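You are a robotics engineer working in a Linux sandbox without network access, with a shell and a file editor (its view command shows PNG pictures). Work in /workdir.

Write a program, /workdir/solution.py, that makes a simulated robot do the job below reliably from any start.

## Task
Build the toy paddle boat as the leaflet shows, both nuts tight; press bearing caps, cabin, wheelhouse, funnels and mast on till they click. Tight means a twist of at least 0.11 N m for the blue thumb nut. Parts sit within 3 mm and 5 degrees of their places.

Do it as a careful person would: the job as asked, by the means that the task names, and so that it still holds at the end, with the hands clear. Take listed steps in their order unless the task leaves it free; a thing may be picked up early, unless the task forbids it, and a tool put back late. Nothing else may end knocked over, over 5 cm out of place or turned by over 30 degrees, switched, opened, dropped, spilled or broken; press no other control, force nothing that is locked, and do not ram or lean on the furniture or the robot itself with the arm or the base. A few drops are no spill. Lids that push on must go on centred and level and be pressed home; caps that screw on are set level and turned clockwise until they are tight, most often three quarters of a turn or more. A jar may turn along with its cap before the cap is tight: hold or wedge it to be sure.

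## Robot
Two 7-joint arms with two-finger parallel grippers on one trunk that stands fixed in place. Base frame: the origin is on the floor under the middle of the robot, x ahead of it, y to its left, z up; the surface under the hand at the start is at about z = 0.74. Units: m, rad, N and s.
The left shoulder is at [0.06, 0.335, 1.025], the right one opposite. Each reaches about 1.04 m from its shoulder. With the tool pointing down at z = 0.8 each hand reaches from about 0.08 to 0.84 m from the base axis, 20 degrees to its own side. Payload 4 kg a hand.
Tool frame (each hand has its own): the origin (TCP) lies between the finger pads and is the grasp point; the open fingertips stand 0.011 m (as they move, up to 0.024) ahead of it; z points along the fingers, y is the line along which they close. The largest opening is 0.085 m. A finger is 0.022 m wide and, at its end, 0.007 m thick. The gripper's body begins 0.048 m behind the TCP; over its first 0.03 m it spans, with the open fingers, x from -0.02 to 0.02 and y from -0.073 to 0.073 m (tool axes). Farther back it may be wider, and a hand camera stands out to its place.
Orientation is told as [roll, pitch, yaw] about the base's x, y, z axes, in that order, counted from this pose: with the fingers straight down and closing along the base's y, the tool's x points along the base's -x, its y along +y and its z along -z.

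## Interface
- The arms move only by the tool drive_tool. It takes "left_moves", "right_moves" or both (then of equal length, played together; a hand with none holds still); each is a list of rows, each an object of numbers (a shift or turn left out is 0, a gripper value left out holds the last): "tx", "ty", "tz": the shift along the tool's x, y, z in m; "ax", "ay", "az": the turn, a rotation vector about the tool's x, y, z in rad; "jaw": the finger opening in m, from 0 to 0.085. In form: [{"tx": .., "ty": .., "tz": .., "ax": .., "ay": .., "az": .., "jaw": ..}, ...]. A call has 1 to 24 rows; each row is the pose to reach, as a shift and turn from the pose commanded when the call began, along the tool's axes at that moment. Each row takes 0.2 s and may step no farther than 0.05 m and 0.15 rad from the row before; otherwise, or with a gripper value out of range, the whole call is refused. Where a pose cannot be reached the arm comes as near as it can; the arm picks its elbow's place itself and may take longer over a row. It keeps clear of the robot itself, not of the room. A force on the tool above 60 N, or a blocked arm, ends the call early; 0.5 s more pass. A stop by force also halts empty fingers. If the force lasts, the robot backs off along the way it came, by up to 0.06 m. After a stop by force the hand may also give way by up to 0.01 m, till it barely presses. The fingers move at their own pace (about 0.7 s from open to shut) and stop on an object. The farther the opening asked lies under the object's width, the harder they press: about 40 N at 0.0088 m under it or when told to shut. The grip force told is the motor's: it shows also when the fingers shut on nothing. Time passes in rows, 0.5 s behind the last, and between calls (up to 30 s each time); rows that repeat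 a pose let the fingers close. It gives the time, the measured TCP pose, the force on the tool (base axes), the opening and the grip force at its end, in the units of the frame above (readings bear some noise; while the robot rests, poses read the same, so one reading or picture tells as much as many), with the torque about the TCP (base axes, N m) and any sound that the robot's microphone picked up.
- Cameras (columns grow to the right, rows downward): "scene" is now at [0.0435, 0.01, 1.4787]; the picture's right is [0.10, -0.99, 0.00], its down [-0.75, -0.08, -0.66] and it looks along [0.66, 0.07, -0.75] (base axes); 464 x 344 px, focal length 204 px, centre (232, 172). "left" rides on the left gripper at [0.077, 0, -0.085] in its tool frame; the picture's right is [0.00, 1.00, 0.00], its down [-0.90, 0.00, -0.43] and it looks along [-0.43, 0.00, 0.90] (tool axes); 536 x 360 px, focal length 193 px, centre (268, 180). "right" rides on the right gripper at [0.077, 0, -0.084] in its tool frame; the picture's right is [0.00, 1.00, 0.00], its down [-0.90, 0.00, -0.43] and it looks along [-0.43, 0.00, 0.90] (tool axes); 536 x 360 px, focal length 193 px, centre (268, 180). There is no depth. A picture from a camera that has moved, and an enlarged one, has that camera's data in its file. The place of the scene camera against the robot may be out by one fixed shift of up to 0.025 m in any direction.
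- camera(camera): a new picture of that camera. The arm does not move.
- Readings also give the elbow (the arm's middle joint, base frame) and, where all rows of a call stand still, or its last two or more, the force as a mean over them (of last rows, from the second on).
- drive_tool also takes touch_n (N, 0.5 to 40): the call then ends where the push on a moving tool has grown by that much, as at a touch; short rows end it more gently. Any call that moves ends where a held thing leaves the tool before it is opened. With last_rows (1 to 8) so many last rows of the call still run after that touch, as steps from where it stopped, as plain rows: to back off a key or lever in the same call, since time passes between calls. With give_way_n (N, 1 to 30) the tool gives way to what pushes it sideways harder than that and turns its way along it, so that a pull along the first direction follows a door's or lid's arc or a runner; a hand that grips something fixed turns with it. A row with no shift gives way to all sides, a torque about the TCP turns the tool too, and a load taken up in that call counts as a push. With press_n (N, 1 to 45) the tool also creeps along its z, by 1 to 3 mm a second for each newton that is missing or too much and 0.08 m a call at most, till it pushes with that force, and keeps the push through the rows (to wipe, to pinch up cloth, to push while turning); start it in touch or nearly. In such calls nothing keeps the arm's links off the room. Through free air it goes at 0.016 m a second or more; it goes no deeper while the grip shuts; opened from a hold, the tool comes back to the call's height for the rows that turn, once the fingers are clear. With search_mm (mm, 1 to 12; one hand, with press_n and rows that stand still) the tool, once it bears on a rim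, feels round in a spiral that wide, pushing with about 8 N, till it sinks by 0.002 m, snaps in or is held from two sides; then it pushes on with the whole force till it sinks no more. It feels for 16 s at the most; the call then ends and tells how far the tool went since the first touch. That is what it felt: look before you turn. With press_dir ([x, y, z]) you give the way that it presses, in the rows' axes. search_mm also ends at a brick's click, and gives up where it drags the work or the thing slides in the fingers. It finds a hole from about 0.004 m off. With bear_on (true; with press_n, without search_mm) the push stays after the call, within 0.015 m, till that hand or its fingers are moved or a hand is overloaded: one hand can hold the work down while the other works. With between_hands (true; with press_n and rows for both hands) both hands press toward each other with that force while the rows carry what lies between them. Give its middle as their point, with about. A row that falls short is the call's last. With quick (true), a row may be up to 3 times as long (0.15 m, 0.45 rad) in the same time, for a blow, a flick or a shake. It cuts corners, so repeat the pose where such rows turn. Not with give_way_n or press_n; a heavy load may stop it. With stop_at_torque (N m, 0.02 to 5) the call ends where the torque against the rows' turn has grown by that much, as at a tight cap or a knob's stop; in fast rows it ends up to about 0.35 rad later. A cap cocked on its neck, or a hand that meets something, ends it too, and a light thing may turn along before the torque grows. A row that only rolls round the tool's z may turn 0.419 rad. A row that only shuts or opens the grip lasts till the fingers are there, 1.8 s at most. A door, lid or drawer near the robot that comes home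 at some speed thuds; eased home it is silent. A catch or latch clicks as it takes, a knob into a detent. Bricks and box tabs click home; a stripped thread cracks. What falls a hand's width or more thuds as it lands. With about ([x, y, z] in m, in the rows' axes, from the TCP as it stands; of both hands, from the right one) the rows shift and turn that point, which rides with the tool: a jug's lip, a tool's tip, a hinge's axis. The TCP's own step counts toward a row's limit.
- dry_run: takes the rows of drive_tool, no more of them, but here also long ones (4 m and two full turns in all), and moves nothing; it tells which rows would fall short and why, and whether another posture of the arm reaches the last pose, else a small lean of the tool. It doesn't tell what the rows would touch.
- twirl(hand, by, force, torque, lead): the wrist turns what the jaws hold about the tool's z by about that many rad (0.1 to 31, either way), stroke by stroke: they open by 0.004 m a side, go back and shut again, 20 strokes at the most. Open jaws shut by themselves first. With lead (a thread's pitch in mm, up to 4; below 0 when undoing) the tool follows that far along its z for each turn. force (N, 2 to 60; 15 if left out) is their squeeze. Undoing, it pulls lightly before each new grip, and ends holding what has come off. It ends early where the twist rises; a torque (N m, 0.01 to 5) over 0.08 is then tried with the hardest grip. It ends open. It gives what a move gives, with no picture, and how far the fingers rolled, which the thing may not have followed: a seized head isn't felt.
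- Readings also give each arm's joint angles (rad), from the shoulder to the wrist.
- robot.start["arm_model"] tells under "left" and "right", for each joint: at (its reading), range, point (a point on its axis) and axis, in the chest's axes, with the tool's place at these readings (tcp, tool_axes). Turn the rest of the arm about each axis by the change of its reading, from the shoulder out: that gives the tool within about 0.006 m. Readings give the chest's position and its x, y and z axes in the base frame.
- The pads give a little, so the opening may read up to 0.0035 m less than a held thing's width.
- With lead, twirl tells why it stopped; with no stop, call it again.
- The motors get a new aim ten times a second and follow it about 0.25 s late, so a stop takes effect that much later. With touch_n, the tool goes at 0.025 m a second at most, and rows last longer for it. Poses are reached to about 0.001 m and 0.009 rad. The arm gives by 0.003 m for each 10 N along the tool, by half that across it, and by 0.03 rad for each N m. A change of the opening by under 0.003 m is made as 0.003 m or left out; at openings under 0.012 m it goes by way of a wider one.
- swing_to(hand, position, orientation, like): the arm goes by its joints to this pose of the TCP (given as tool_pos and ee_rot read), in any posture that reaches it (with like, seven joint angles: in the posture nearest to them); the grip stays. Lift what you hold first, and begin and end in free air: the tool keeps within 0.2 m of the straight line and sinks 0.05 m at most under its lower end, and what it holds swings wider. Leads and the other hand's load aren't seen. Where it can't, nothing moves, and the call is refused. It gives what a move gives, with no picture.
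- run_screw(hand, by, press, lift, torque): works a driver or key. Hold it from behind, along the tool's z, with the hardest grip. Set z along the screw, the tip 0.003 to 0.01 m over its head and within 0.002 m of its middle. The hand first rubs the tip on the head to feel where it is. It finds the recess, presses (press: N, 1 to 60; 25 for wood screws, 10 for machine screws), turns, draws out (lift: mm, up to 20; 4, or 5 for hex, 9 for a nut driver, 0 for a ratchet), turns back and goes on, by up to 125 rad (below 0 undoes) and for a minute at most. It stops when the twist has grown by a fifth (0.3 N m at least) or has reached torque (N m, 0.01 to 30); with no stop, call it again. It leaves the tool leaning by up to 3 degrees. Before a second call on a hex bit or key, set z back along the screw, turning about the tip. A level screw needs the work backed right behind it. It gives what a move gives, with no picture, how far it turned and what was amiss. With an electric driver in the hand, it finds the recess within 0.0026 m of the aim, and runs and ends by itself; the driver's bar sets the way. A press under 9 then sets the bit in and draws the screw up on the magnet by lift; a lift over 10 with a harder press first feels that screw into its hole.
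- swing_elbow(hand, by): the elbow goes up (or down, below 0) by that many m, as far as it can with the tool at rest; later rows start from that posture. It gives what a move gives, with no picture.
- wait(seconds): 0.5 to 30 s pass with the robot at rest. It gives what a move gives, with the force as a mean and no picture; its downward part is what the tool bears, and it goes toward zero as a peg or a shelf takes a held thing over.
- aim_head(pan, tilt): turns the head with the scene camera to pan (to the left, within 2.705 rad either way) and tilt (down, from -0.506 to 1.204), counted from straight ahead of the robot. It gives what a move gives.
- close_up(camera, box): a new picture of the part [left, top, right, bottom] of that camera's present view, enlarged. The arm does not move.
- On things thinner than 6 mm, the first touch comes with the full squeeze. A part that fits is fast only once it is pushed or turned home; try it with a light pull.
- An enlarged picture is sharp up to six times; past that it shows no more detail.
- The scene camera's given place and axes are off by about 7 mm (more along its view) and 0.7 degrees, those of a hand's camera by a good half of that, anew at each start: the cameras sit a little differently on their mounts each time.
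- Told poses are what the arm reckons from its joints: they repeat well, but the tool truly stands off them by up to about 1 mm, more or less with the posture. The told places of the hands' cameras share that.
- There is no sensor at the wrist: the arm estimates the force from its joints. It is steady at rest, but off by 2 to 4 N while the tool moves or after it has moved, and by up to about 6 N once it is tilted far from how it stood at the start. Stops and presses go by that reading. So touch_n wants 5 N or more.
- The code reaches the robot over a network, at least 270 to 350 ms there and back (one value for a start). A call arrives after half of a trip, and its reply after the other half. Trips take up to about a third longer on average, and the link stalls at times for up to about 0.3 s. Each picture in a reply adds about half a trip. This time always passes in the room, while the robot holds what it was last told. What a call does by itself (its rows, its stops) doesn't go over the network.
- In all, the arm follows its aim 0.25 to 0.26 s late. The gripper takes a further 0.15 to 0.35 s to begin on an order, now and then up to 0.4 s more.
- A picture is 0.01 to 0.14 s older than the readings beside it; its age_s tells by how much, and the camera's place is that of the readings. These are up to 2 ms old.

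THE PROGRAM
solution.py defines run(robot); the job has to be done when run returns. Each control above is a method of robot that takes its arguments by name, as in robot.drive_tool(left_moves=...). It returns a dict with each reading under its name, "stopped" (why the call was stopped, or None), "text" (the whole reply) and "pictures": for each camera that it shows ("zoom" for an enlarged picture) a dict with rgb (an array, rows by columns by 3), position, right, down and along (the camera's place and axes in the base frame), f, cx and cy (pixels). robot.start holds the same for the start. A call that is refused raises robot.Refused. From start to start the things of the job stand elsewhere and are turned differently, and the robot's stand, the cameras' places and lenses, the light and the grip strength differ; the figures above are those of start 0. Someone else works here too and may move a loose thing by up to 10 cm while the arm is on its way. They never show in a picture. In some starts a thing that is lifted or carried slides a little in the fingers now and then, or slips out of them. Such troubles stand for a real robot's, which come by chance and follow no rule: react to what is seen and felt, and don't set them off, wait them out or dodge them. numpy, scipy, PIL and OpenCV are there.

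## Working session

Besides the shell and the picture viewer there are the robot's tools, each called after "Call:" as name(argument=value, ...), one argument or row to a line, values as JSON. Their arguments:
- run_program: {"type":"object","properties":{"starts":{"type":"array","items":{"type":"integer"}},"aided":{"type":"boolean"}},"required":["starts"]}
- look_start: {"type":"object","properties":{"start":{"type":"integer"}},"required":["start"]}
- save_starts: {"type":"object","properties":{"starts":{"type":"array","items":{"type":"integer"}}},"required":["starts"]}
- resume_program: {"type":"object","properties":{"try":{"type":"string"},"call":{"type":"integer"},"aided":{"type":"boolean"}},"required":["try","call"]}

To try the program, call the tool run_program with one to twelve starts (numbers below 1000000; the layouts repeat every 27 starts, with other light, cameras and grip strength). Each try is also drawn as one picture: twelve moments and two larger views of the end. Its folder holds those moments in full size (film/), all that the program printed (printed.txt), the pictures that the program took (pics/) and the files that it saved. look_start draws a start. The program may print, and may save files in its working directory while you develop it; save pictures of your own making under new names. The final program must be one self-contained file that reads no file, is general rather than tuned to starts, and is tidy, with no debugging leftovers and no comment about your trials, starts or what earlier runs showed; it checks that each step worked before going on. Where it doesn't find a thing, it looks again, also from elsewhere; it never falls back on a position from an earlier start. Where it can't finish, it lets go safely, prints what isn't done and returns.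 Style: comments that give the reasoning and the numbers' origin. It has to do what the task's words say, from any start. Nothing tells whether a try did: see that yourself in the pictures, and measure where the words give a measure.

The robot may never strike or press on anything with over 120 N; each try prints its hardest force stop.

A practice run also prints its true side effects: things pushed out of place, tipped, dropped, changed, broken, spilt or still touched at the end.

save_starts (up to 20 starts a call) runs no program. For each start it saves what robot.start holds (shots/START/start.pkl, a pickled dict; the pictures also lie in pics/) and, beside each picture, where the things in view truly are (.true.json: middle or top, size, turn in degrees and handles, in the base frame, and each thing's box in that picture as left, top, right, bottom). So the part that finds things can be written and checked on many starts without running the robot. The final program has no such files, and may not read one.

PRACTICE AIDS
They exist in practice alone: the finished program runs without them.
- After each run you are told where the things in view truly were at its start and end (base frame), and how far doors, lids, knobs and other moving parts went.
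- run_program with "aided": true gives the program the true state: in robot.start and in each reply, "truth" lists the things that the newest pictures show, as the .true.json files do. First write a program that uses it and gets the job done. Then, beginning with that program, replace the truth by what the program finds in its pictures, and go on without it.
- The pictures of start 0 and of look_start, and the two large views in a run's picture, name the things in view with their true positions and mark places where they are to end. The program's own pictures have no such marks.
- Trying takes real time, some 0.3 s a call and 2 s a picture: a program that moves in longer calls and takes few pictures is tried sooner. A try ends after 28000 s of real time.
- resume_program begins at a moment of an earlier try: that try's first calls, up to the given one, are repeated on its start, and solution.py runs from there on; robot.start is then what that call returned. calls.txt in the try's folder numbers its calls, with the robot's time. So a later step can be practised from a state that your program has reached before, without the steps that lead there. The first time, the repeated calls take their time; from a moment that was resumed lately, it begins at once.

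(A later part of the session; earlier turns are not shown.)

```bash
cd /workdir; ls; wc -l src/*.py; cat src/00_head.py src/10_geometry*.py src/20_parts*.py
```

```text
__pycache__
dev
pics
runs
shots
solution.py
src
start0
tools
view
    11 src/00_head.py
   214 src/10_geometry.py
   166 src/20_parts.py
   185 src/30_vision.py
   244 src/40_find.py
   136 src/45_stray.py
   205 src/50_hand.py
   229 src/60_plan.py
   609 src/70_build.py
    20 src/80_run.py
  2019 total
"""Builds the toy paddle boat of the leaflet with two arms and their hand cameras.

The program knows the shape of each part of the kit and finds it by fitting that shape to the
edges in a picture. It calibrates both cameras on the fingers, looks the table over and then
takes the leaflet's steps in order. Each part is measured in the fingers and against the part it
goes on, eased over its peg by touch, and then pressed till it clicks, twirled till it is tight or
seen to lie in its place. After a mishap it looks everything over again, stands up what has fallen
and repeats the step.

Lengths are in mm, angles in rad and forces in N; a pose is a 4 x 4 matrix in the base frame.
"""
from collections import namedtuple
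from copy import copy
from functools import cached_property, lru_cache
from itertools import product

import cv2
import numpy as np
from scipy.ndimage import gaussian_filter1d
from scipy.spatial import cKDTree
from scipy.spatial.transform import Rotation

UP = np.array([0.0, 0.0, 1.0])


# ---------------------------------------------------------------- poses

def pose(at=(0, 0, 0), turn=(0, 0, 0)):
    """A 4 x 4 pose from a place and a rotation vector."""
    T = np.eye(4)
    T[:3, :3] = Rotation.from_rotvec(turn).as_matrix()
    T[:3, 3] = at
    return T


def flat(x=0.0, y=0.0, z=0.0, yaw=0.0):
    """An upright pose."""
    return pose((x, y, z), (0, 0, yaw))


def inv(T):
    out = np.eye(4)
    out[:3, :3] = T[:3, :3].T
    out[:3, 3] = -T[:3, :3].T @ T[:3, 3]
    return out


def apply(T, points):
    return np.asarray(points, float) @ T[:3, :3].T + T[:3, 3]


def turn_of(T):
    return Rotation.from_matrix(T[:3, :3]).as_rotvec()


def yaw_of(T):
    return np.arctan2(T[1, 0], T[0, 0])


def wrap(angle):
    return (angle + np.pi) % (2 * np.pi) - np.pi


def norm(v):
    return np.linalg.norm(v, axis=-1)


def unit(v):
    v = np.asarray(v, float)
    return v / np.maximum(norm(v), 1e-12)[..., None]


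def shifted(T, by):
    """The pose T moved by a vector in base axes."""
    return pose(by) @ T


# ---------------------------------------------------------------- shapes

def rectangle(length, width, x=0.0, y=0.0):
    return np.array([[-1, -1], [1, -1], [1, 1], [-1, 1]]) * [length / 2, width / 2] + [x, y]


class Shape:
    """What a camera and a gripper need to know of a rigid thing.

    edges:  rows of point, tangent, the normals of the two faces that meet there, and whether
            they meet in a crease (if not, the edge shows only as an outline)
    skin:   rows of point, normal and paint, spread over the surface
    solids: convex pieces, as rows of planes, which hide what lies behind them
    """

    def __init__(self, spacing=1.5):
        self.edges, self.skin, self.solids = np.zeros((0, 13)), np.zeros((0, 7)), []
        self.edge_step, self.skin_step = spacing, 2 * spacing

    @cached_property
    def cloud(self):
        """Points all over the finished shape, to keep the hand clear of."""
        return np.vstack([self.edges[:, :3], self.skin[:, :3]])

    @cached_property
    def middle(self):
        return (self.cloud.min(0) + self.cloud.max(0)) / 2

    def _edge(self, points, tangent, first, second, crease):
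        rows = [np.broadcast_to(a, points.shape) for a in (points, tangent, first, second)]
        self.edges = np.vstack([self.edges, np.column_stack(rows + [np.full(len(points), float(crease))])])

    def _line(self, a, b, first, second, crease=True):
        count = max(1, round(norm(b - a) / self.edge_step + 0.013))
        self._edge(a + np.outer((np.arange(count) + 0.5) / count, b - a), unit(b - a), first, second, crease)

    def _skin(self, points, normals, paint):
        rows = np.column_stack([points, np.broadcast_to(normals, points.shape), np.full(len(points), paint)])
        self.skin = np.vstack([self.skin, rows])

    def _spread(self, low, high):
        count = max(1, round((high - low) / self.skin_step))
        return low + (high - low) * (np.arange(count) + 0.5) / count

    def solid(self, outline, low, high):
        """A convex piece over a counter-clockwise outline that only hides things."""
        outline = np.asarray(outline, float)
        side = unit(np.roll(outline, -1, 0) - outline) @ [[0, -1], [1, 0]]
        planes = np.column_stack([side, np.zeros(len(side)), (side * outline).sum(1)])
        self.solids.append(np.vstack([planes, [0, 0, 1, high], [0, 0, -1, -low]]))
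        return self

    def wall(self, outline, low, high, paint, inward=False, rounded=False):
        """The upright faces along an outline, facing out of it or into it; a rounded top has no crease."""
        corners = np.column_stack([outline, np.zeros(len(outline))])
        along = np.roll(corners, -1, 0) - corners
        facing = np.cross(unit(along), UP) * (-1 if inward else 1)
        for k, (a, d, n) in enumerate(zip(corners, along, facing)):
            self._line(a + high * UP, a + d + high * UP, n, UP, not rounded)
            self._line(a + low * UP, a + d + low * UP, n, -UP)
            self._line(a + low * UP, a + high * UP, n, facing[k - 1], n @ facing[k - 1] < 0.5)
            s, z = np.meshgrid(self._spread(0, norm(d)), self._spread(low, high))
            self._skin(a + np.outer(s, unit(d)) + np.outer(z, UP), n, paint)
        return self

    def face(self, outline, z, paint, normal=UP):
        outline = np.asarray(outline, np.float32)
        (x0, y0), (x1, y1) = outline.min(0), outline.max(0)
        inside = [(x, y, z) for x in self._spread(x0, x1) for y in self._spread(y0, y1)
                  if cv2.pointPolygonTest(outline, (float(x), float(y)), False) > 0]
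        self._skin(np.array(inside), normal, paint)
        return self

    def prism(self, outline, low, high, paint, rounded=False):
        self.wall(outline, low, high, paint, rounded=rounded).solid(outline, low, high)
        return self.face(outline, high, paint).face(outline, low, paint, -UP)

    def turned(self, profile, paint, x=0.0, y=0.0, solid=True):
        """A body of revolution; the profile's (radius, height) pairs run up its outside."""
        profile = np.asarray(profile, float)
        step = np.diff(profile, axis=0)
        facing = unit(step) @ [[0, -1], [1, 0]]
        count = 8 * int(np.clip(round(profile[:, 0].max() / 2 + 0.013), 3, 10))
        angle = (np.arange(count) + 0.5) * 2 * np.pi / count

        def spin(r, z, angles=angle):
            return np.column_stack([r * np.cos(angles), r * np.sin(angles), np.full(len(angles), z)])

        for k in range(1, len(profile) - 1):
            self._edge(spin(*profile[k]) + [x, y, 0], spin(1, 0, angle + np.pi / 2), spin(*facing[k - 1]),
                       spin(*facing[k]), facing[k - 1] @ facing[k] < 0.85)
        for start, d, n in zip(profile, step, facing):
            for r, z in start + np.outer(self._spread(0, norm(d)), unit(d)):
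                around = np.linspace(0, 2 * np.pi, max(3, round(2 * np.pi * r / self.skin_step)), False)
                self._skin(spin(r, z, around) + [x, y, 0], spin(*n, around), paint)
            if abs(d[1]) > 1.2:
                lines = max(1, round(norm(d) / self.edge_step + 0.013))
                for r, z in start + np.outer((np.arange(lines) + 0.5) / lines, d):
                    self._edge(spin(r, z) + [x, y, 0], spin(*unit(d)), spin(*n, angle - np.pi / count),
                               spin(*n, angle + np.pi / count), False)
            if solid and d[1] > 0:
                sides = spin(*n, np.arange(16) * np.pi / 8)
                planes = np.column_stack([sides, n @ start * 0.985 + 0.015 * n[1] * start[1] + sides @ [x, y, 0]])
                self.solids.append(np.vstack([planes, [0, 0, 1, start[1] + d[1]], [0, 0, -1, -start[1]]]))
        return self

    def peg(self, radius, low, high, paint, x=0.0, y=0.0, chamfer=0.0):
        top = [(radius, high - chamfer), (radius - chamfer, high)] if chamfer else [(radius, high)]
        return self.turned([(0, low), (radius, low)] + top + [(0, high)], paint, x, y)

    def socket(self, radius, x=0.0, z=0.0):
        """The mouth of a hole in the underside."""
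        return self.turned([(radius - 1, z - 0.1), (radius, z - 0.1), (radius, z + 0.1)], ANY, x, solid=False)

    def add(self, other, T=np.eye(4), solids_only=False):
        """Take in another shape that stands at pose T."""
        R, at = T[:3, :3], T[:3, 3]
        self.solids += [np.column_stack([s[:, :3] @ R.T, s[:, 3] + s[:, :3] @ R.T @ at]) for s in other.solids]
        if not solids_only:
            edges, skin = other.edges.copy(), other.skin.copy()
            edges[:, :12] = (edges[:, :12].reshape(-1, 3) @ R.T).reshape(-1, 12)
            skin[:, :6] = (skin[:, :6].reshape(-1, 3) @ R.T).reshape(-1, 6)
            edges[:, :3] += at
            skin[:, :3] += at
            self.edges, self.skin = np.vstack([self.edges, edges]), np.vstack([self.skin, skin])
        return self

    def hides(self, points, eye, margin=-0.15):
        """Which points lie behind this shape, grown by margin, as seen from eye."""
        if not self.solids or not len(points):
            return np.zeros(len(points), bool)
        planes = np.vstack(self.solids).astype(np.float32)
        first = np.cumsum([0] + [len(s) for s in self.solids[:-1]])
        out = points.astype(np.float32) @ planes[:, :3].T - planes[:, 3] - np.float32(margin)
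        rate = (eye - points).astype(np.float32) @ planes[:, :3].T
        rate[np.abs(rate) < 1e-6] = 1e-6
        t = -out / rate
        enter = np.maximum.reduceat(np.where(rate < 0, t, 0), first, axis=1)
        leave = np.minimum.reduceat(np.where(rate > 0, t, 1), first, axis=1)
        return (np.maximum(enter, 0) < np.minimum(leave, 1)).any(1)

    def edges_seen(self, eye):
        """Indices of the edge rows that show from eye."""
        e = self.edges
        view = eye - e[:, :3]
        first, second = (view * e[:, 6:9]).sum(1) > 0, (view * e[:, 9:12]).sum(1) > 0
        rows = np.flatnonzero((first != second) | (first & second & (e[:, 12] > 0)))
        return rows[~self.hides(e[rows, :3], eye)]


# ---------------------------------------------------------------- the kit

# All sizes of the kit were measured in enlarged pictures from three sides. A part's origin is
# the middle of its underside and its x points to the bow; the hull shares the deck's origin.
PAINTS = RED, ORANGE, YELLOW, CREAM, WHITE, BLUE, BLACK, GREEN, PURPLE, STEEL, ANY = range(11)

PLAN = np.array([(-104.5, -48), (50.5, -48), (70.6, -42), (88.5, -27), (104.5, 0),
                 (88.5, 27), (70.6, 42), (50.5, 48), (-104.5, 48)])
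RIM, FLOOR, DECK_TOP, CABIN_TOP = 38.0, 4.0, 3.7, 34.0
STUDS = (36.7, -89.7)
AXLE_X, ARM_Y = -141.95, 35.0
BLOCK_X = -33.6


def hull_shape():
    side = unit(np.roll(PLAN, -1, 0) - PLAN) @ [[0, -1], [1, 0]]
    before = np.roll(side, 1, 0)
    inner = PLAN - 2.9 * (side + before) / (1 + (side * before).sum(1))[:, None]
    s = Shape().wall(PLAN, 0, RIM, RED).wall(inner, FLOOR, RIM, RED, inward=True)
    s.solid(PLAN, 0, FLOOR).face(inner, FLOOR, RED)
    for k in range(len(PLAN)):
        s.solid([PLAN[k - 1], PLAN[k], inner[k], inner[k - 1]], 0, RIM)
    for x in STUDS:
        s.peg(6, FLOOR, RIM, RED, x).peg(3, RIM, 53.9, WHITE, x, chamfer=0.6)
    s.wall(rectangle(43.2, 37.2, -45.5), FLOOR, 10.9, RED, inward=True)
    s.wall(rectangle(47.8, 41.8, -45.5), FLOOR, 10.9, RED)
    for sign in (-1, 1):
        s.turned([(14.7, FLOOR), (14.7, 9.9), (12.5, 9.9), (12.5, FLOOR)], RED, 4.6, 22 * sign, solid=False)
        y = ARM_Y * sign
        for a, b in ((-159.5, AXLE_X - 3.75), (AXLE_X + 3.75, -104.5)):
            s.prism(rectangle(b - a, 11.8, (a + b) / 2, y), 14.4, 37.8, RED)
        s.solid(rectangle(9.5, 12.2, AXLE_X, y), 14.4, 28)
        for x in (AXLE_X - 10, AXLE_X + 10):
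            s.peg(2.15, 37.8, 43.2, RED, x, y)
    return s


def deck_shape():
    s = Shape().prism(PLAN, 0, DECK_TOP, CREAM).prism(rectangle(61.9, 45.9, BLOCK_X), DECK_TOP, 13.6, CREAM)
    for x in STUDS:
        s.turned([(4.5, DECK_TOP), (3.5, DECK_TOP), (3.5, 2.7)], ANY, x, solid=False)
    for y in (-31, 31):
        s.peg(3.9, DECK_TOP, 11.8, CREAM, 15.5, y, chamfer=0.8)
    return s.peg(7, DECK_TOP, 14.5, CREAM, 72.7, chamfer=0.8)


def wheel_shape():
    """The wheel lying on its rims; the paddles only hide things, for they may stand at any angle."""
    half = Shape().peg(26.9, 21.5, 24.2, YELLOW).peg(7, 24.2, 27.3, YELLOW).peg(3, 27.3, 39.7, WHITE)
    core = Shape().peg(21, 0, 21.5, YELLOW)
    core.solids = Shape().peg(26, 0, 21.5, YELLOW).solids
    core.edges = core.edges[:0]
    half.add(core)
    return Shape().add(half, pose((0, 0, 26.6), (np.pi / 2, 0, 0))).add(half, pose((0, 0, 26.6), (-np.pi / 2, 0, 0)))


def cabin_shape():
    s = Shape().prism(rectangle(67.9, 51.9), 0, CABIN_TOP, WHITE)
    s.prism(rectangle(13.6, 15.6, 17), CABIN_TOP, 42, WHITE)
    porthole = Shape().turned([(4.9, -0.1), (4.9, 0.1), (0, 0.1)], ANY, solid=False)
    for sign in (-1, 1):
        s.peg(5.95, CABIN_TOP, 43, WHITE, -21.2, 14.1 * sign, chamfer=0.8)
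        for x in (-20.3, -0.2, 19.9):
            s.add(porthole, pose((x, 25.95 * sign, 17.9), (-sign * np.pi / 2, 0, 0)))
    return s


def wheelhouse_shape():
    s = Shape().prism(rectangle(25.9, 32), 0, 24.8, BLUE).prism(rectangle(31.9, 37.9, 1), 24.8, 27, WHITE)
    return s.peg(3, 27, 35, WHITE, -3, chamfer=0.6)


def sailor_shape(paint):
    s = Shape().turned([(0, 0), (8.7, 0), (8.7, 10.5), (8, 18.6), (3.9, 21.4)], paint)
    s.turned([(3.9, 21.4), (6.9, 26.1), (6.9, 31.3)], ANY)
    return s.turned([(6.9, 31.3), (8, 31.3), (8, 34.3), (0, 35.5)], WHITE)


def ring_shape():
    s = Shape().turned([(9.4, 0), (14, 0), (17, 3), (17, 6.9), (14, 9.9), (9.4, 9.9), (7.5, 8), (7.5, 1.9),
                        (9.4, 0)], ORANGE, solid=False)
    for angle in np.arange(12) * np.pi / 6:
        s.add(Shape().solid(rectangle(6, 7, 11.5), 0, 9), flat(0, 0, 0, angle))
    return s


def funnel_shape():
    s = Shape().turned([(0, 0), (9.4, 0), (9.4, 30)], RED)
    return s.turned([(9.4, 30), (10.4, 30), (10.4, 37.9), (6.3, 37.9), (6.3, 36.9)], BLACK)


def mast_shape():
    s = Shape().turned([(0, 0), (9.1, 0), (9.1, 8.5), (3.85, 12.6), (3.85, 38.7)], YELLOW)
    return s.turned([(3.85, 38.7), (6, 41.8), (6, 44.8), (4, 46.9), (0, 46.9)], GREEN)


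SHAPES = {
    "hull": hull_shape(),
    "weight": Shape().turned([(0, 0), (11, 0), (12, 1), (12, 19), (11, 20), (0, 20)], STEEL),
    "float": Shape().prism(rectangle(41.4, 35.5), 0.3, 27.6, ORANGE),
    "wheel": wheel_shape(),
    "cap": Shape().prism(rectangle(29.5, 11.25), 0.37, 11.63, BLACK, rounded=True),
    "deck": deck_shape(),
    "nut": Shape().turned([(0, 0), (10.7, 0), (10.7, 12.7), (9.6, 16.7), (0, 18)], BLUE).socket(3.4),
    "purple sailor": sailor_shape(PURPLE),
    "green sailor": sailor_shape(GREEN),
    "ring": ring_shape(),
    "cabin": cabin_shape(),
    "wheelhouse": wheelhouse_shape(),
    "funnel": funnel_shape(),
    "mast": mast_shape(),
}

# Only its groove and its holes tell which way up a cap lies; they are too soft to measure by.
MARKED_CAP = (Shape().prism(rectangle(29.7, 11.6), 0.2, 7.3, BLACK).socket(2.7, -10, 0.2).socket(2.7, 10, 0.2)
              .prism(rectangle(29.3, 11.1), 7.3, 11.63, BLACK, rounded=True))

# The leaflet is an A3 sheet that leans back by 0.48 rad; its origin is the middle of its foot.
LEAFLET = Shape(6).add(Shape(6).prism(rectangle(300, 420, 150), -1, 0, ANY), pose(turn=(0, 0.48 - np.pi / 2, 0)))


# ---------------------------------------------------------------- the gripper

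def tip_ahead(width):
    """How far the fingertips stand ahead of the TCP: they swing on a 36.9 x 43.6 mm link."""
    return 10.9 + np.sqrt(36.9 ** 2 + 43.6 ** 2 - (36.9 - (85.4 - width) / 2) ** 2) - 43.6


def pads_shape(width):
    """The finger pads in the tool frame: 22 x 37.5 mm with round tips, rubber on a grey plate."""
    angle = np.linspace(0, np.pi / 2, 5)
    corner = np.column_stack([6.2 + 4.8 * np.cos(angle), 4.8 * np.sin(angle) - 4.8])
    outline = np.vstack([[(-11, -37.45), (11, -37.45)], corner, corner[::-1] * [-1, 1]])
    pad = Shape().wall(outline, -1.55, 0, BLACK).wall(outline, -6.6, -1.55, ANY).solid(outline, -6.6, 0)
    pad.solid(rectangle(27, 40, 0, -61.5), -14, -1)
    T = pose((0, width / 2 + 0.05, tip_ahead(width)), (np.pi / 2, 0, 0))
    return Shape().add(pad, T).add(pad, flat(0, 0, 0, np.pi) @ T)


def gripper_boxes(width):
    """Boxes (low corner, high corner) in the tool frame that hold the whole hand."""
    y, z = width / 2, tip_ahead(width)
    finger = [((-11, y, z - 38), (11, y + 7, z - 3)),           # pad
              ((-9, y, z - 3), (9, y + 7, z)),                  # its round tip
              ((-8, y + 7, z - 38), (8, y + 13, z - 7)),        # bracket
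              ((-14, y, z - 56), (14, y + 18, z - 37)),         # knuckle
              ((-14, y + 18, z - 58), (14, y + 32, z - 42)),    # end of the outer link
              ((-20, 0, -100), (20, 73, z - 56))]               # links
    boxes = finger + [((x0, -y1, z0), (x1, -y0, z1)) for (x0, y0, z0), (x1, y1, z1) in finger]
    boxes += [((-20, -40, -80), (20, 40, -48)),                 # palm
              ((-45, -45, -135), (45, 45, -75)),                # body
              ((-50, -52, -330), (75, 52, -130)),               # wrist
              ((56, -24, -125), (108, 24, -70))]                # camera
    return np.array(boxes, float)


def gripper_shape(width):
    """The hand as its own camera sees it, as something that hides the view."""
    s, y, z = Shape(), width / 2, tip_ahead(width)
    for low, high in gripper_boxes(width)[:4]:
        s.solid(rectangle(*(high - low)[:2], *((high + low) / 2)[:2]), low[2], high[2])
    links = [(-58, 4), (z - 46, y + 1), (z - 47, y + 31), (z - 58, y + 33), (-75, 60), (-100, 60), (-100, 4)]
    s.add(Shape().solid(cv2.convexHull(np.float32(links))[:, 0], -19, 19), pose(turn=(0, -np.pi / 2, 0)))
    return Shape().add(s).add(s, flat(yaw=np.pi)).solid(rectangle(40, 60), -100, -53)
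```

```bash
cd /workdir; cat src/30_vision*.py src/40_find*.py
```

```text
# ---------------------------------------------------------------- pictures

class Picture:
    """A hand camera's picture with the camera's pose and the hand that blocks part of it."""

    def __init__(self, data, camera, tool, width, table_tint=None):
        self.rgb = data["rgb"].astype(np.float32)
        self.f, self.centre = data["f"], np.array([data["cx"], data["cy"]]) - 0.5
        self.size = np.array(self.rgb.shape[1::-1])
        self.camera, self.eye = camera, camera[:3, 3]
        self.tool, self.width = tool, width
        self.hand = Shape().add(gripper_shape(width), tool)
        self.table_tint = table_tint

    @cached_property
    def paints(self):
        return paint_map(self)

    def project(self, points):
        q = (points - self.eye) @ self.camera[:3, :3]
        return q[..., :2] / np.maximum(q[..., 2:], 1.0) * self.f + self.centre

    def on_level(self, pixels, z):
        """Where the rays through these pixels meet the level z."""
        q = (np.asarray(pixels, float) - self.centre) / self.f
        rays = np.concatenate([q, np.ones_like(q[..., :1])], -1) @ self.camera[:3, :3].T
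        return self.eye + rays * (z - self.eye[2]) / np.minimum(rays[..., 2:], -1e-3)

    def inside(self, pixels, border=3):
        return ((pixels >= border) & (pixels < self.size - 1 - border)).all(-1)

    def scale(self, point):
        """Pixels to the millimetre at a point."""
        return self.f / max((point - self.eye) @ self.camera[:3, 2], 1.0)

    def flow(self, points):
        """How the pixels of these points move as the points do (n x 2 x 3)."""
        q = (points - self.eye) @ self.camera[:3, :3]
        R = self.camera[:3, :3].T
        return (R[:2] - (q[:, :2] / q[:, 2:])[:, :, None] * R[2]) * (self.f / q[:, 2])[:, None, None]

    def edges(self, shape, T, blockers=None, margin=0.6):
        """The edge points of a shape at pose T that show here, their pixels and their normals."""
        rows = shape.edges[shape.edges_seen(apply(inv(T), self.eye))]
        points = apply(T, rows[:, :3])
        keep = self.inside(self.project(points))
        for other in blockers if blockers is not None else [self.hand]:
            keep[keep] = ~other.hides(points[keep], self.eye, margin)
        points, tangents = points[keep], rows[keep, 3:6] @ T[:3, :3].T
        along = np.einsum("nij,nj->ni", self.flow(points), tangents)
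        keep = norm(along) > 0.25 * norm(self.flow(points)[:, 0])     # not edges seen end-on
        return points[keep], self.project(points[keep]), unit(along[keep]) @ [[0, 1], [-1, 0]]

    @lru_cache(maxsize=32)
    def slopes(self, blur):
        """The colour gradient's products xx, xy, yy, scaled so that a step reads as its height."""
        soft = cv2.GaussianBlur(self.rgb, (0, 0), blur)
        gx, gy = (cv2.Sobel(soft, -1, *d, scale=blur * 2.5 / 8) for d in ((1, 0), (0, 1)))
        return np.dstack([(gx * gx).sum(2), (gx * gy).sum(2), (gy * gy).sum(2)])

    def edge_score(self, pixels, normals, blur):
        """0 to 1: how clearly the picture has an edge of the right direction at each pixel."""
        index = np.clip(np.rint(pixels).astype(int), 0, self.size - 1)
        xx, xy, yy = np.moveaxis(self.slopes(round(max(blur, 0.8), 1))[index[..., 1], index[..., 0]], -1, 0)
        nx, ny = normals.T.astype(np.float32)
        across = xx * (nx * nx) + xy * (2 * nx * ny) + yy * (ny * ny)
        step = np.maximum(np.sqrt(np.maximum(across, 0)) - np.sqrt(np.maximum(xx + yy - across, 0)), 0)
        return step / (step + 25) * self.inside(pixels, 0)

    def profiles(self, pixels, normals, reach):
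        """Edges along each normal: the offsets tried, and each peak's strength and exact offset."""
        offsets = np.arange(-np.ceil(reach), np.ceil(reach) + 0.1, 0.5)
        line = pixels[:, None] + offsets[:, None] * normals[:, None]
        sideways = (normals @ [[0, 1], [-1, 0]])[:, None]
        colours = sum(cv2.remap(self.rgb, (line + k * sideways).astype(np.float32), None, cv2.INTER_LINEAR,
                                borderMode=cv2.BORDER_REPLICATE) for k in (-1.5, 0, 1.5)) / 3
        slope = 2 * norm(gaussian_filter1d(colours, 1.6, axis=1, order=1, mode="nearest"))
        before, here, after = slope[:, :-2], slope[:, 1:-1], slope[:, 2:]
        fine = 0.25 * (before - after) / np.minimum(before - 2 * here + after, -1e-6)
        return here * ((here > before) & (here >= after)), offsets[1:-1] + np.clip(fine, -0.5, 0.5)


class Guess:
    """A pose and its covariance: shifts (mm) of the pose's origin, then turns (rad), in base axes."""

    def __init__(self, T, spread, axes=np.eye(3)):
        self.T = T
        spread = np.asarray(spread, float)
        both = np.kron(np.eye(2), axes)
        self.cov = both @ (np.diag(spread ** 2) if spread.ndim == 1 else spread) @ both.T
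        self.support = 0.0

    @property
    def at(self):
        return self.T[:3, 3]

    def moved(self, step):
        T = pose(turn=step[3:]) @ self.T
        T[:3, 3] = self.at + step[:3]
        return T


def edge_match(shape, T, shifts, picture, blockers, step):
    """How well the picture's edges suit the shape at T moved by each shift; step is how far off it may be."""
    points, _, normals = picture.edges(shape, T, blockers)
    if len(points) < 12:
        return np.zeros(len(shifts))
    every = max(1, len(points) // (150 if len(shifts) < 500 else 80))
    pixels = picture.project(points[::every] + shifts[:, None])
    return picture.edge_score(pixels, normals[::every], 0.6 * step * picture.scale(T[:3, 3])).mean(1)


def hunt(shape, poses, shifts, picture, blockers=None, step=1.0):
    """Of these poses, each moved by each shift, the one that suits the picture's edges best."""
    best = (0.0, poses[0])
    for T in poses:
        scores = edge_match(shape, T, shifts, picture, blockers, step)
        best = max(best, (scores.max(), shifted(T, shifts[scores.argmax()])), key=lambda b: b[0])
    return best[1]


def grid(*axes):
    """All shifts within (reach, step) along x, y and, if given, z."""
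    axes = list(axes) + [(0, 1)] * (3 - len(axes))
    spans = [np.arange(-np.floor(r / s), np.floor(r / s) + 1) * s for r, s in axes]
    return np.stack(np.meshgrid(*spans), -1).reshape(-1, 3)


def align(views, guess, start, capture):
    """Pull the edges of (shape, picture, blockers) views onto the pictures' edges.

    The search narrows from capture (mm) to about a pixel. Returns the step from the guess, the
    information that the pictures gave and the share of edge points that found their edge.
    """
    step = np.r_[start[:3, 3] - guess.at, turn_of(start @ inv(guess.T))]
    prior = np.linalg.inv(guess.cov)
    for narrow in (1.0, 0.5, 0.0):
        T, lines = guess.moved(step), []
        for shape, picture, blockers in views:
            points, pixels, normals = picture.edges(shape, T, blockers)
            if len(points) < 12:
                continue
            width = max(1.5, capture * narrow * picture.scale(points.mean(0)))
            push = np.einsum("ni,nij->nj", normals, picture.flow(points))
            jacobian = np.hstack([push, np.cross(points - T[:3, 3], push)])
            lines.append((jacobian, width) + picture.profiles(pixels, normals, 3 * width + 1))
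        if not lines:
            return step, np.zeros((6, 6)), 0.0
        here = step.copy()
        for tighten in (1.0, 1.0, 0.8, 0.65, 0.5):
            information, pull, found = np.zeros((6, 6)), np.zeros(6), []
            for jacobian, width, strength, offsets in lines:
                off = offsets - (jacobian @ (step - here))[:, None]
                sigma = max(1.2, width * tighten)
                pick = (np.arange(len(off)), (strength ** 0.7 * np.exp(-0.5 * (off / sigma) ** 2)).argmax(1))
                clear = strength[pick] ** 2 / (strength[pick] ** 2 + 6 ** 2)     # 6 levels/px: well over the grain
                weight = clear / (1 + (off[pick] / (0.6 * sigma)) ** 2) / 1.5 ** 2
                information += jacobian.T @ (jacobian * weight[:, None])
                pull += jacobian.T @ (weight * off[pick])
                found.append((np.abs(off[pick]) < 1.3) & (strength[pick] > 3.5))
            step = step + np.linalg.solve(information + prior, pull - prior @ step)
    return step, information, np.concatenate(found).mean()


def refine(shape, guess, picture, blockers=None, start=None, capture=0.8):
    """A better guess of a shape's pose from one more picture."""
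    points = picture.edges(shape, guess.T, blockers)[0]
    if len(points) < 12:
        return Guess(guess.T, guess.cov)
    # The camera's pose is good to 0.12 mm and 1 mrad. Distance shows only as size, and an
    # outline is good to some 0.04 mm a side, so small things tell their distance poorly.
    ray = points.mean(0) - picture.eye
    size = 3 * points.std(0).max()
    noise = np.diag([0.12 ** 2] * 3 + [0.001 ** 2] * 3)
    noise[:3, :3] += np.outer(ray, ray) * (0.08 / size) ** 2
    loose = Guess(guess.T, guess.cov + noise)
    step, information, support = align([(shape, picture, blockers)], loose, guess.T if start is None else start,
                                       capture)
    gain = guess.cov @ np.linalg.inv(loose.cov)
    known = np.linalg.solve(np.eye(6) + information @ noise, information)
    better = Guess(guess.moved(gain @ step), np.linalg.inv(np.linalg.inv(guess.cov) + known))
    better.support = support
    return better


# ---------------------------------------------------------------- finding things

TABLE_Z = 740.0
WORK_AREA = np.array([[525, -560], [1090, 660]])     # the table's top, from its front edge, as far as a part can be

# How many there are; the paint that gives it away, with that patch's height and size; the turn
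# after which it looks the same again (0: round); and its rank: a piece of a large thing can pass
# for a small thing, so where two claim one place the lower rank wins.
Kind = namedtuple("Kind", "count paint height size period rank")
KINDS = {
    "hull": Kind(1, RED, 20, 110, 2 * np.pi, 0),
    "deck": Kind(1, CREAM, 6, 110, 2 * np.pi, 1),
    "wheel": Kind(1, YELLOW, 40, 50, np.pi, 2),
    "cabin": Kind(1, WHITE, 30, 55, 2 * np.pi, 2),
    "float": Kind(1, ORANGE, 22, 40, np.pi, 3),
    "ring": Kind(1, ORANGE, 8, 45, 0, 3),
    "wheelhouse": Kind(1, WHITE, 27, 32, 2 * np.pi, 3),
    "funnel": Kind(2, BLACK, 35, 24, 0, 4),
    "nut": Kind(2, BLUE, 12, 20, 0, 4),
    "mast": Kind(1, YELLOW, 10, 16, 0, 4),
    "purple sailor": Kind(1, PURPLE, 12, 12, 0, 4),
    "green sailor": Kind(1, GREEN, 12, 12, 0, 4),
    "cap": Kind(2, BLACK, 9, 18, np.pi, 4),
    "weight": Kind(2, STEEL, 20, 24, 0, 5),
}


def paint_map(picture):
    """The paint of each pixel (ANY where it is none of the kit's).

    Light and colour cast are taken out by comparing with the table, which fills most of a
    view. The limits lie midway between the hues and strengths measured on the parts.
    """
    logs = np.log(cv2.GaussianBlur(picture.rgb, (0, 0), 0.8) + 8)
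    tint = logs[..., ::2] - logs[..., 1:2]
    pixels = np.stack(np.meshgrid(*(np.arange(2, n, 5) for n in picture.size)), -1).reshape(-1, 2)
    ground = picture.on_level(pixels, TABLE_Z)
    keep = ((ground[:, :2] > WORK_AREA[0]) & (ground[:, :2] < WORK_AREA[1])).all(1)
    keep[keep] = ~picture.hand.hides(ground[keep], picture.eye)
    u, v = pixels[keep if keep.sum() > 50 else slice(None)].T
    table = picture.table_tint if picture.table_tint is not None else np.median(tint[v, u], 0)
    for radius in (0.15, 0.08, 0.06):
        near = norm(tint[v, u] - table) < radius
        if near.sum() > 30:
            table = tint[v, u][near].mean(0)
    picture.table_tint = table
    level = np.median(logs[v, u][near] if near.sum() > 30 else logs[v, u], 0)
    a, b = np.moveaxis(tint - table, -1, 0)
    hue, strength, bright = np.degrees(np.arctan2(b, a)), np.hypot(a, b), (logs - level).max(2)
    paints = np.full(hue.shape, ANY, np.uint8)
    paints[(strength < 0.18) & (bright > min(0.17, np.log(258) - level.min() - 0.02))] = WHITE
    paints[(strength < 0.35) & (bright < -0.5)] = BLACK
    paints[(hue > -80) & (hue < -35) & (strength > 0.17) & (bright > -0.25)] = CREAM
    for paint, low, high, least in ((RED, -27, 15, 0.45), (ORANGE, -69, -27, 0.5), (YELLOW, -100, -69, 0.45),
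                                    (GREEN, -170, -105, 0.22), (BLUE, 105, 165, 0.24), (PURPLE, 30, 90, 0.22)):
        paints[(hue > low) & (hue < high) & (strength > least)] = paint
    return paints


def spots(picture, paint, height, size):
    """Where on the table something of this paint and size may stand, likeliest first."""
    if paint == STEEL:      # it mirrors the room and has no colour: go by the round edge of its top
        corners = picture.on_level(picture.size * np.array([[0, 0], [0, 1], [1, 0], [1, 1]]), TABLE_Z + height)
        low = np.maximum(corners[:, :2].min(0), WORK_AREA[0])
        high = np.minimum(corners[:, :2].max(0), WORK_AREA[1])
        if (high - low).min() < size:
            return np.zeros((0, 3))
        ground = np.stack(np.meshgrid(*map(np.arange, low, high), [TABLE_Z + height]), -1)[:, :, 0]
        above = cv2.remap(picture.rgb, picture.project(ground).astype(np.float32), None, cv2.INTER_LINEAR)
        gx, gy = (cv2.Sobel(cv2.GaussianBlur(above, (0, 0), 1), -1, *d) / 3 for d in ((1, 0), (0, 1)))
        heat = 0
        for angle in np.arange(24) * np.pi / 12:
            c, s = np.cos(angle), np.sin(angle)
            step = np.maximum(norm(gx * c + gy * s) - norm(gx * s - gy * c), 0)
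            heat += np.roll(step / (step + 25) / 24, np.rint(-11.5 * np.array([s, c])).astype(int), (0, 1))
        span, least = size, 0.25
    else:
        span = size * picture.f / (picture.eye[2] - TABLE_Z - height)
        heat, least = cv2.GaussianBlur((picture.paints == paint).astype(np.float32), (0, 0), 0.3 * span), 0.2
    window = np.ones((int(span / 2) | 1,) * 2, np.uint8)
    v, u = np.nonzero((heat > least) & (heat == cv2.dilate(heat, window)))
    order = np.argsort(-heat[v, u])
    v, u = v[order], u[order]
    places = ground[v, u] if paint == STEEL else picture.on_level(np.column_stack([u, v]), TABLE_Z + height)
    kept = []
    for place in places[((places[:, :2] > WORK_AREA[0]) & (places[:, :2] < WORK_AREA[1])).all(1)]:
        if all(norm(place - other) > size / 2 for other in kept):
            kept.append(place)
    return np.array(kept).reshape(-1, 3)


def likeness(shape, paint, T, picture, blockers):
    """How well a picture bears out a shape at pose T, by its edges and its paints: 0 to 1.

    None if too little of it, or of the paint that gives it away, would show here to tell.
    """
    eye = apply(inv(T), picture.eye)
    _, pixels, normals = picture.edges(shape, T, blockers, margin=2.0)     # a neighbour's outline is no proof
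    if len(pixels) < 0.55 * len(shape.edges_seen(eye)):
        return None
    scores = picture.edge_score(pixels, normals, 0.5 * picture.scale(T[:3, 3]))
    # A real thing has edges all round; a shadow or a corner of something else has a weak side.
    around = np.argsort(np.arctan2(*(pixels - pixels.mean(0)).T))
    score = (scores.mean() + min(scores[side].mean() for side in np.array_split(around, 5))) / 2
    skin = shape.skin[shape.skin[:, 6] != ANY]
    skin = skin[::1 + len(skin) // 1500]
    facing = (unit(eye - skin[:, :3]) * skin[:, 3:6]).sum(1)
    points = apply(T, skin[:, :3])
    shown = (facing > 0.3) & picture.inside(picture.project(points))
    shown[shown] = ~shape.hides(skin[shown, :3], eye)
    for other in blockers:
        shown[shown] = ~other.hides(points[shown], picture.eye)
    u, v = np.rint(picture.project(points[shown])).astype(int).T
    wanted, seen, facing = skin[shown, 6], picture.paints[v, u], facing[shown]
    if facing[wanted == paint if paint is not None else ...].sum() < 4:     # under 36 mm2
        return None
    # Pale paints in the shade look like the table, and steel looks like whatever it mirrors.
    right = (seen == wanted) | (np.isin(wanted, (WHITE, CREAM, STEEL)) & np.isin(seen, (WHITE, CREAM, ANY)))
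    for each in np.unique(wanted):
        weight = facing * (wanted == each)
        if each == paint or weight.sum() > 0.25 * facing.sum():
            score *= min(1.0, (right * weight).sum() / weight.sum() / 0.6) ** 2
    return score


def settle(shape, period, T, picture, blockers, reach, any_heading=False):
    """The pose on the table, within reach of T, that suits the picture best."""
    radius = norm(shape.edges[:, :2]).max()
    step = max(1.2, radius / 22, 0.8 / picture.scale(T[:3, 3]))
    if period and any_heading:
        poses = [T @ flat(yaw=turn) for turn in np.linspace(0, period, int(period * radius / (2.5 * step)), False)]
        T = hunt(shape, poses, grid((reach, 1.5 * step), (reach, 1.5 * step)), picture, blockers, 1.5 * step)
        reach = 2 * step
    poses = [T @ flat(yaw=k * step / radius) for k in (range(-2, 3) if period else [0])]
    T = hunt(shape, poses, grid((reach, step), (reach, step)), picture, blockers, step)
    guess = Guess(T, [3, 3, 0.3, 1e-4, 1e-4, 0.08 if period else 1e-4])
    return guess.moved(align([(shape, picture, blockers)], guess, T, step)[0])


def find_leaflet(pictures):
    """The leaflet's pose, from its long straight edges in wide pictures of the table's far side."""
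    best = (-1.0, None)
    shifts = grid((150, 6), (260, 6))
    for yaw in np.arange(-0.6, 0.61, 0.03):
        T, scores = flat(940, 50, TABLE_Z, yaw), 0
        for picture in pictures:
            points, _, normals = picture.edges(LEAFLET, T)
            scores += picture.edge_score(picture.project(points + shifts[:, None]), normals, 1.5).sum(1)
        best = max(best, (scores.max(), shifted(T, shifts[scores.argmax()])), key=lambda b: b[0])
    return best[1]


class Thing:
    """Something that stands on the table."""

    def __init__(self, kind, shape, T, score=1.0):
        self.kind, self.shape, self.T, self.score = kind, shape, T, score

    @property
    def at(self):
        return self.T[:3, 3]

    @property
    def points(self):
        return apply(self.T, self.shape.cloud)

    @property
    def body(self):
        return Shape().add(self.shape, self.T, solids_only=True)

    def overlaps(self, other):
        outlines = (cv2.convexHull(t.points[:, :2].astype(np.float32)) for t in (self, other))
        return cv2.intersectConvexConvex(*outlines)[0] > 25


class Table:
    """All that has been seen on the table. The boat counts as one thing, the hull."""
    SURE = 0.23     # parts score 0.4 to 0.7, dull steel down to 0.25, the bare table under 0.1

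    def __init__(self, leaflet):
        self.leaflet = Thing("leaflet", LEAFLET, leaflet)
        self.things = []
        self.shapes = dict(SHAPES)
        self.left = {kind: KINDS[kind].count for kind in KINDS}

    def of_kind(self, kind):
        """The things of a kind that are still to be fitted, as far as they have been found."""
        return sorted((t for t in self.things if t.kind == kind), key=lambda t: -t.score)[:self.left[kind]]

    def points(self, but=None):
        """Points all over the things, and one far off so that there always is one."""
        return np.vstack([t.points for t in self.things if t is not but] + [(0, 0, TABLE_Z)])

    def blockers(self, picture, near, things):
        """What may stand between the camera and a place."""
        around = [t.body for t in things if norm(t.at - near) < 120 + norm(t.shape.cloud).max()]
        return [picture.hand, self.leaflet.body] + around

    def mark(self, kind):
        """The paint that gives a kind away, with that patch's height and size."""
        if kind == "hull" and not self.left["deck"]:
            return CREAM, RIM, KINDS[kind].size
        return KINDS[kind].paint, KINDS[kind].height, KINDS[kind].size

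    def judge(self, thing, picture, reach, any_heading=False):
        """The thing as this picture shows it near its place, or None if the picture can't tell."""
        if not picture.inside(picture.project(thing.points)).any():
            return None

        def blockers(guess):
            return self.blockers(picture, guess.at, [t for t in self.things if t is not thing and not t.overlaps(guess)])

        seen = copy(thing)
        seen.T = settle(thing.shape, KINDS[thing.kind].period, thing.T, picture, blockers(thing), reach, any_heading)
        seen.score = likeness(thing.shape, self.mark(thing.kind)[0], seen.T, picture, blockers(seen))
        return None if seen.score is None else seen

    def update(self, picture, kinds=KINDS):
        """Drop what the picture no longer shows, then explain whatever else it does show."""
        for thing in list(self.things):
            seen = self.judge(thing, picture, 4) if thing.kind in kinds else None
            if seen and seen.score < 0.7 * self.SURE:
                self.things.remove(thing)
            elif seen and seen.score > 0.9 * thing.score:
                thing.T, thing.score = seen.T, seen.score
        for kind in (k for k in KINDS if k in kinds and self.left[k]):
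            paint, height, size = self.mark(kind)
            places = spots(picture, paint, height, size)
            known = [t.body for t in self.things if t.kind == kind or KINDS[t.kind].rank < KINDS[kind].rank]
            for blocker in [picture.hand, self.leaflet.body] + known:
                places = places[~blocker.hides(places, picture.eye, margin=2.0)]
            for thing in self.of_kind(kind):    # a ring doesn't hide its own middle
                places = places[norm(places[:, :2] - thing.at[:2]) > size / 4]
            for x, y, _ in places[:5]:
                seen = self.judge(Thing(kind, self.shapes[kind], flat(x, y, TABLE_Z)), picture, 8 + size / 4, True)
                if seen and seen.score > self.SURE and not seen.overlaps(self.leaflet):
                    rivals = [t for t in self.things if t.overlaps(seen)]
                    if all((KINDS[kind].rank, -seen.score) < (KINDS[t.kind].rank, -t.score) for t in rivals):
                        self.things = [t for t in self.things if t not in rivals] + [seen]
        for kind in KINDS:      # more than the kit has: the clearly weaker ones are shadows
            least = 0.8 * min((t.score for t in self.of_kind(kind)), default=np.inf)
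            self.things = [t for t in self.things if t.kind != kind or t.score >= least]
```

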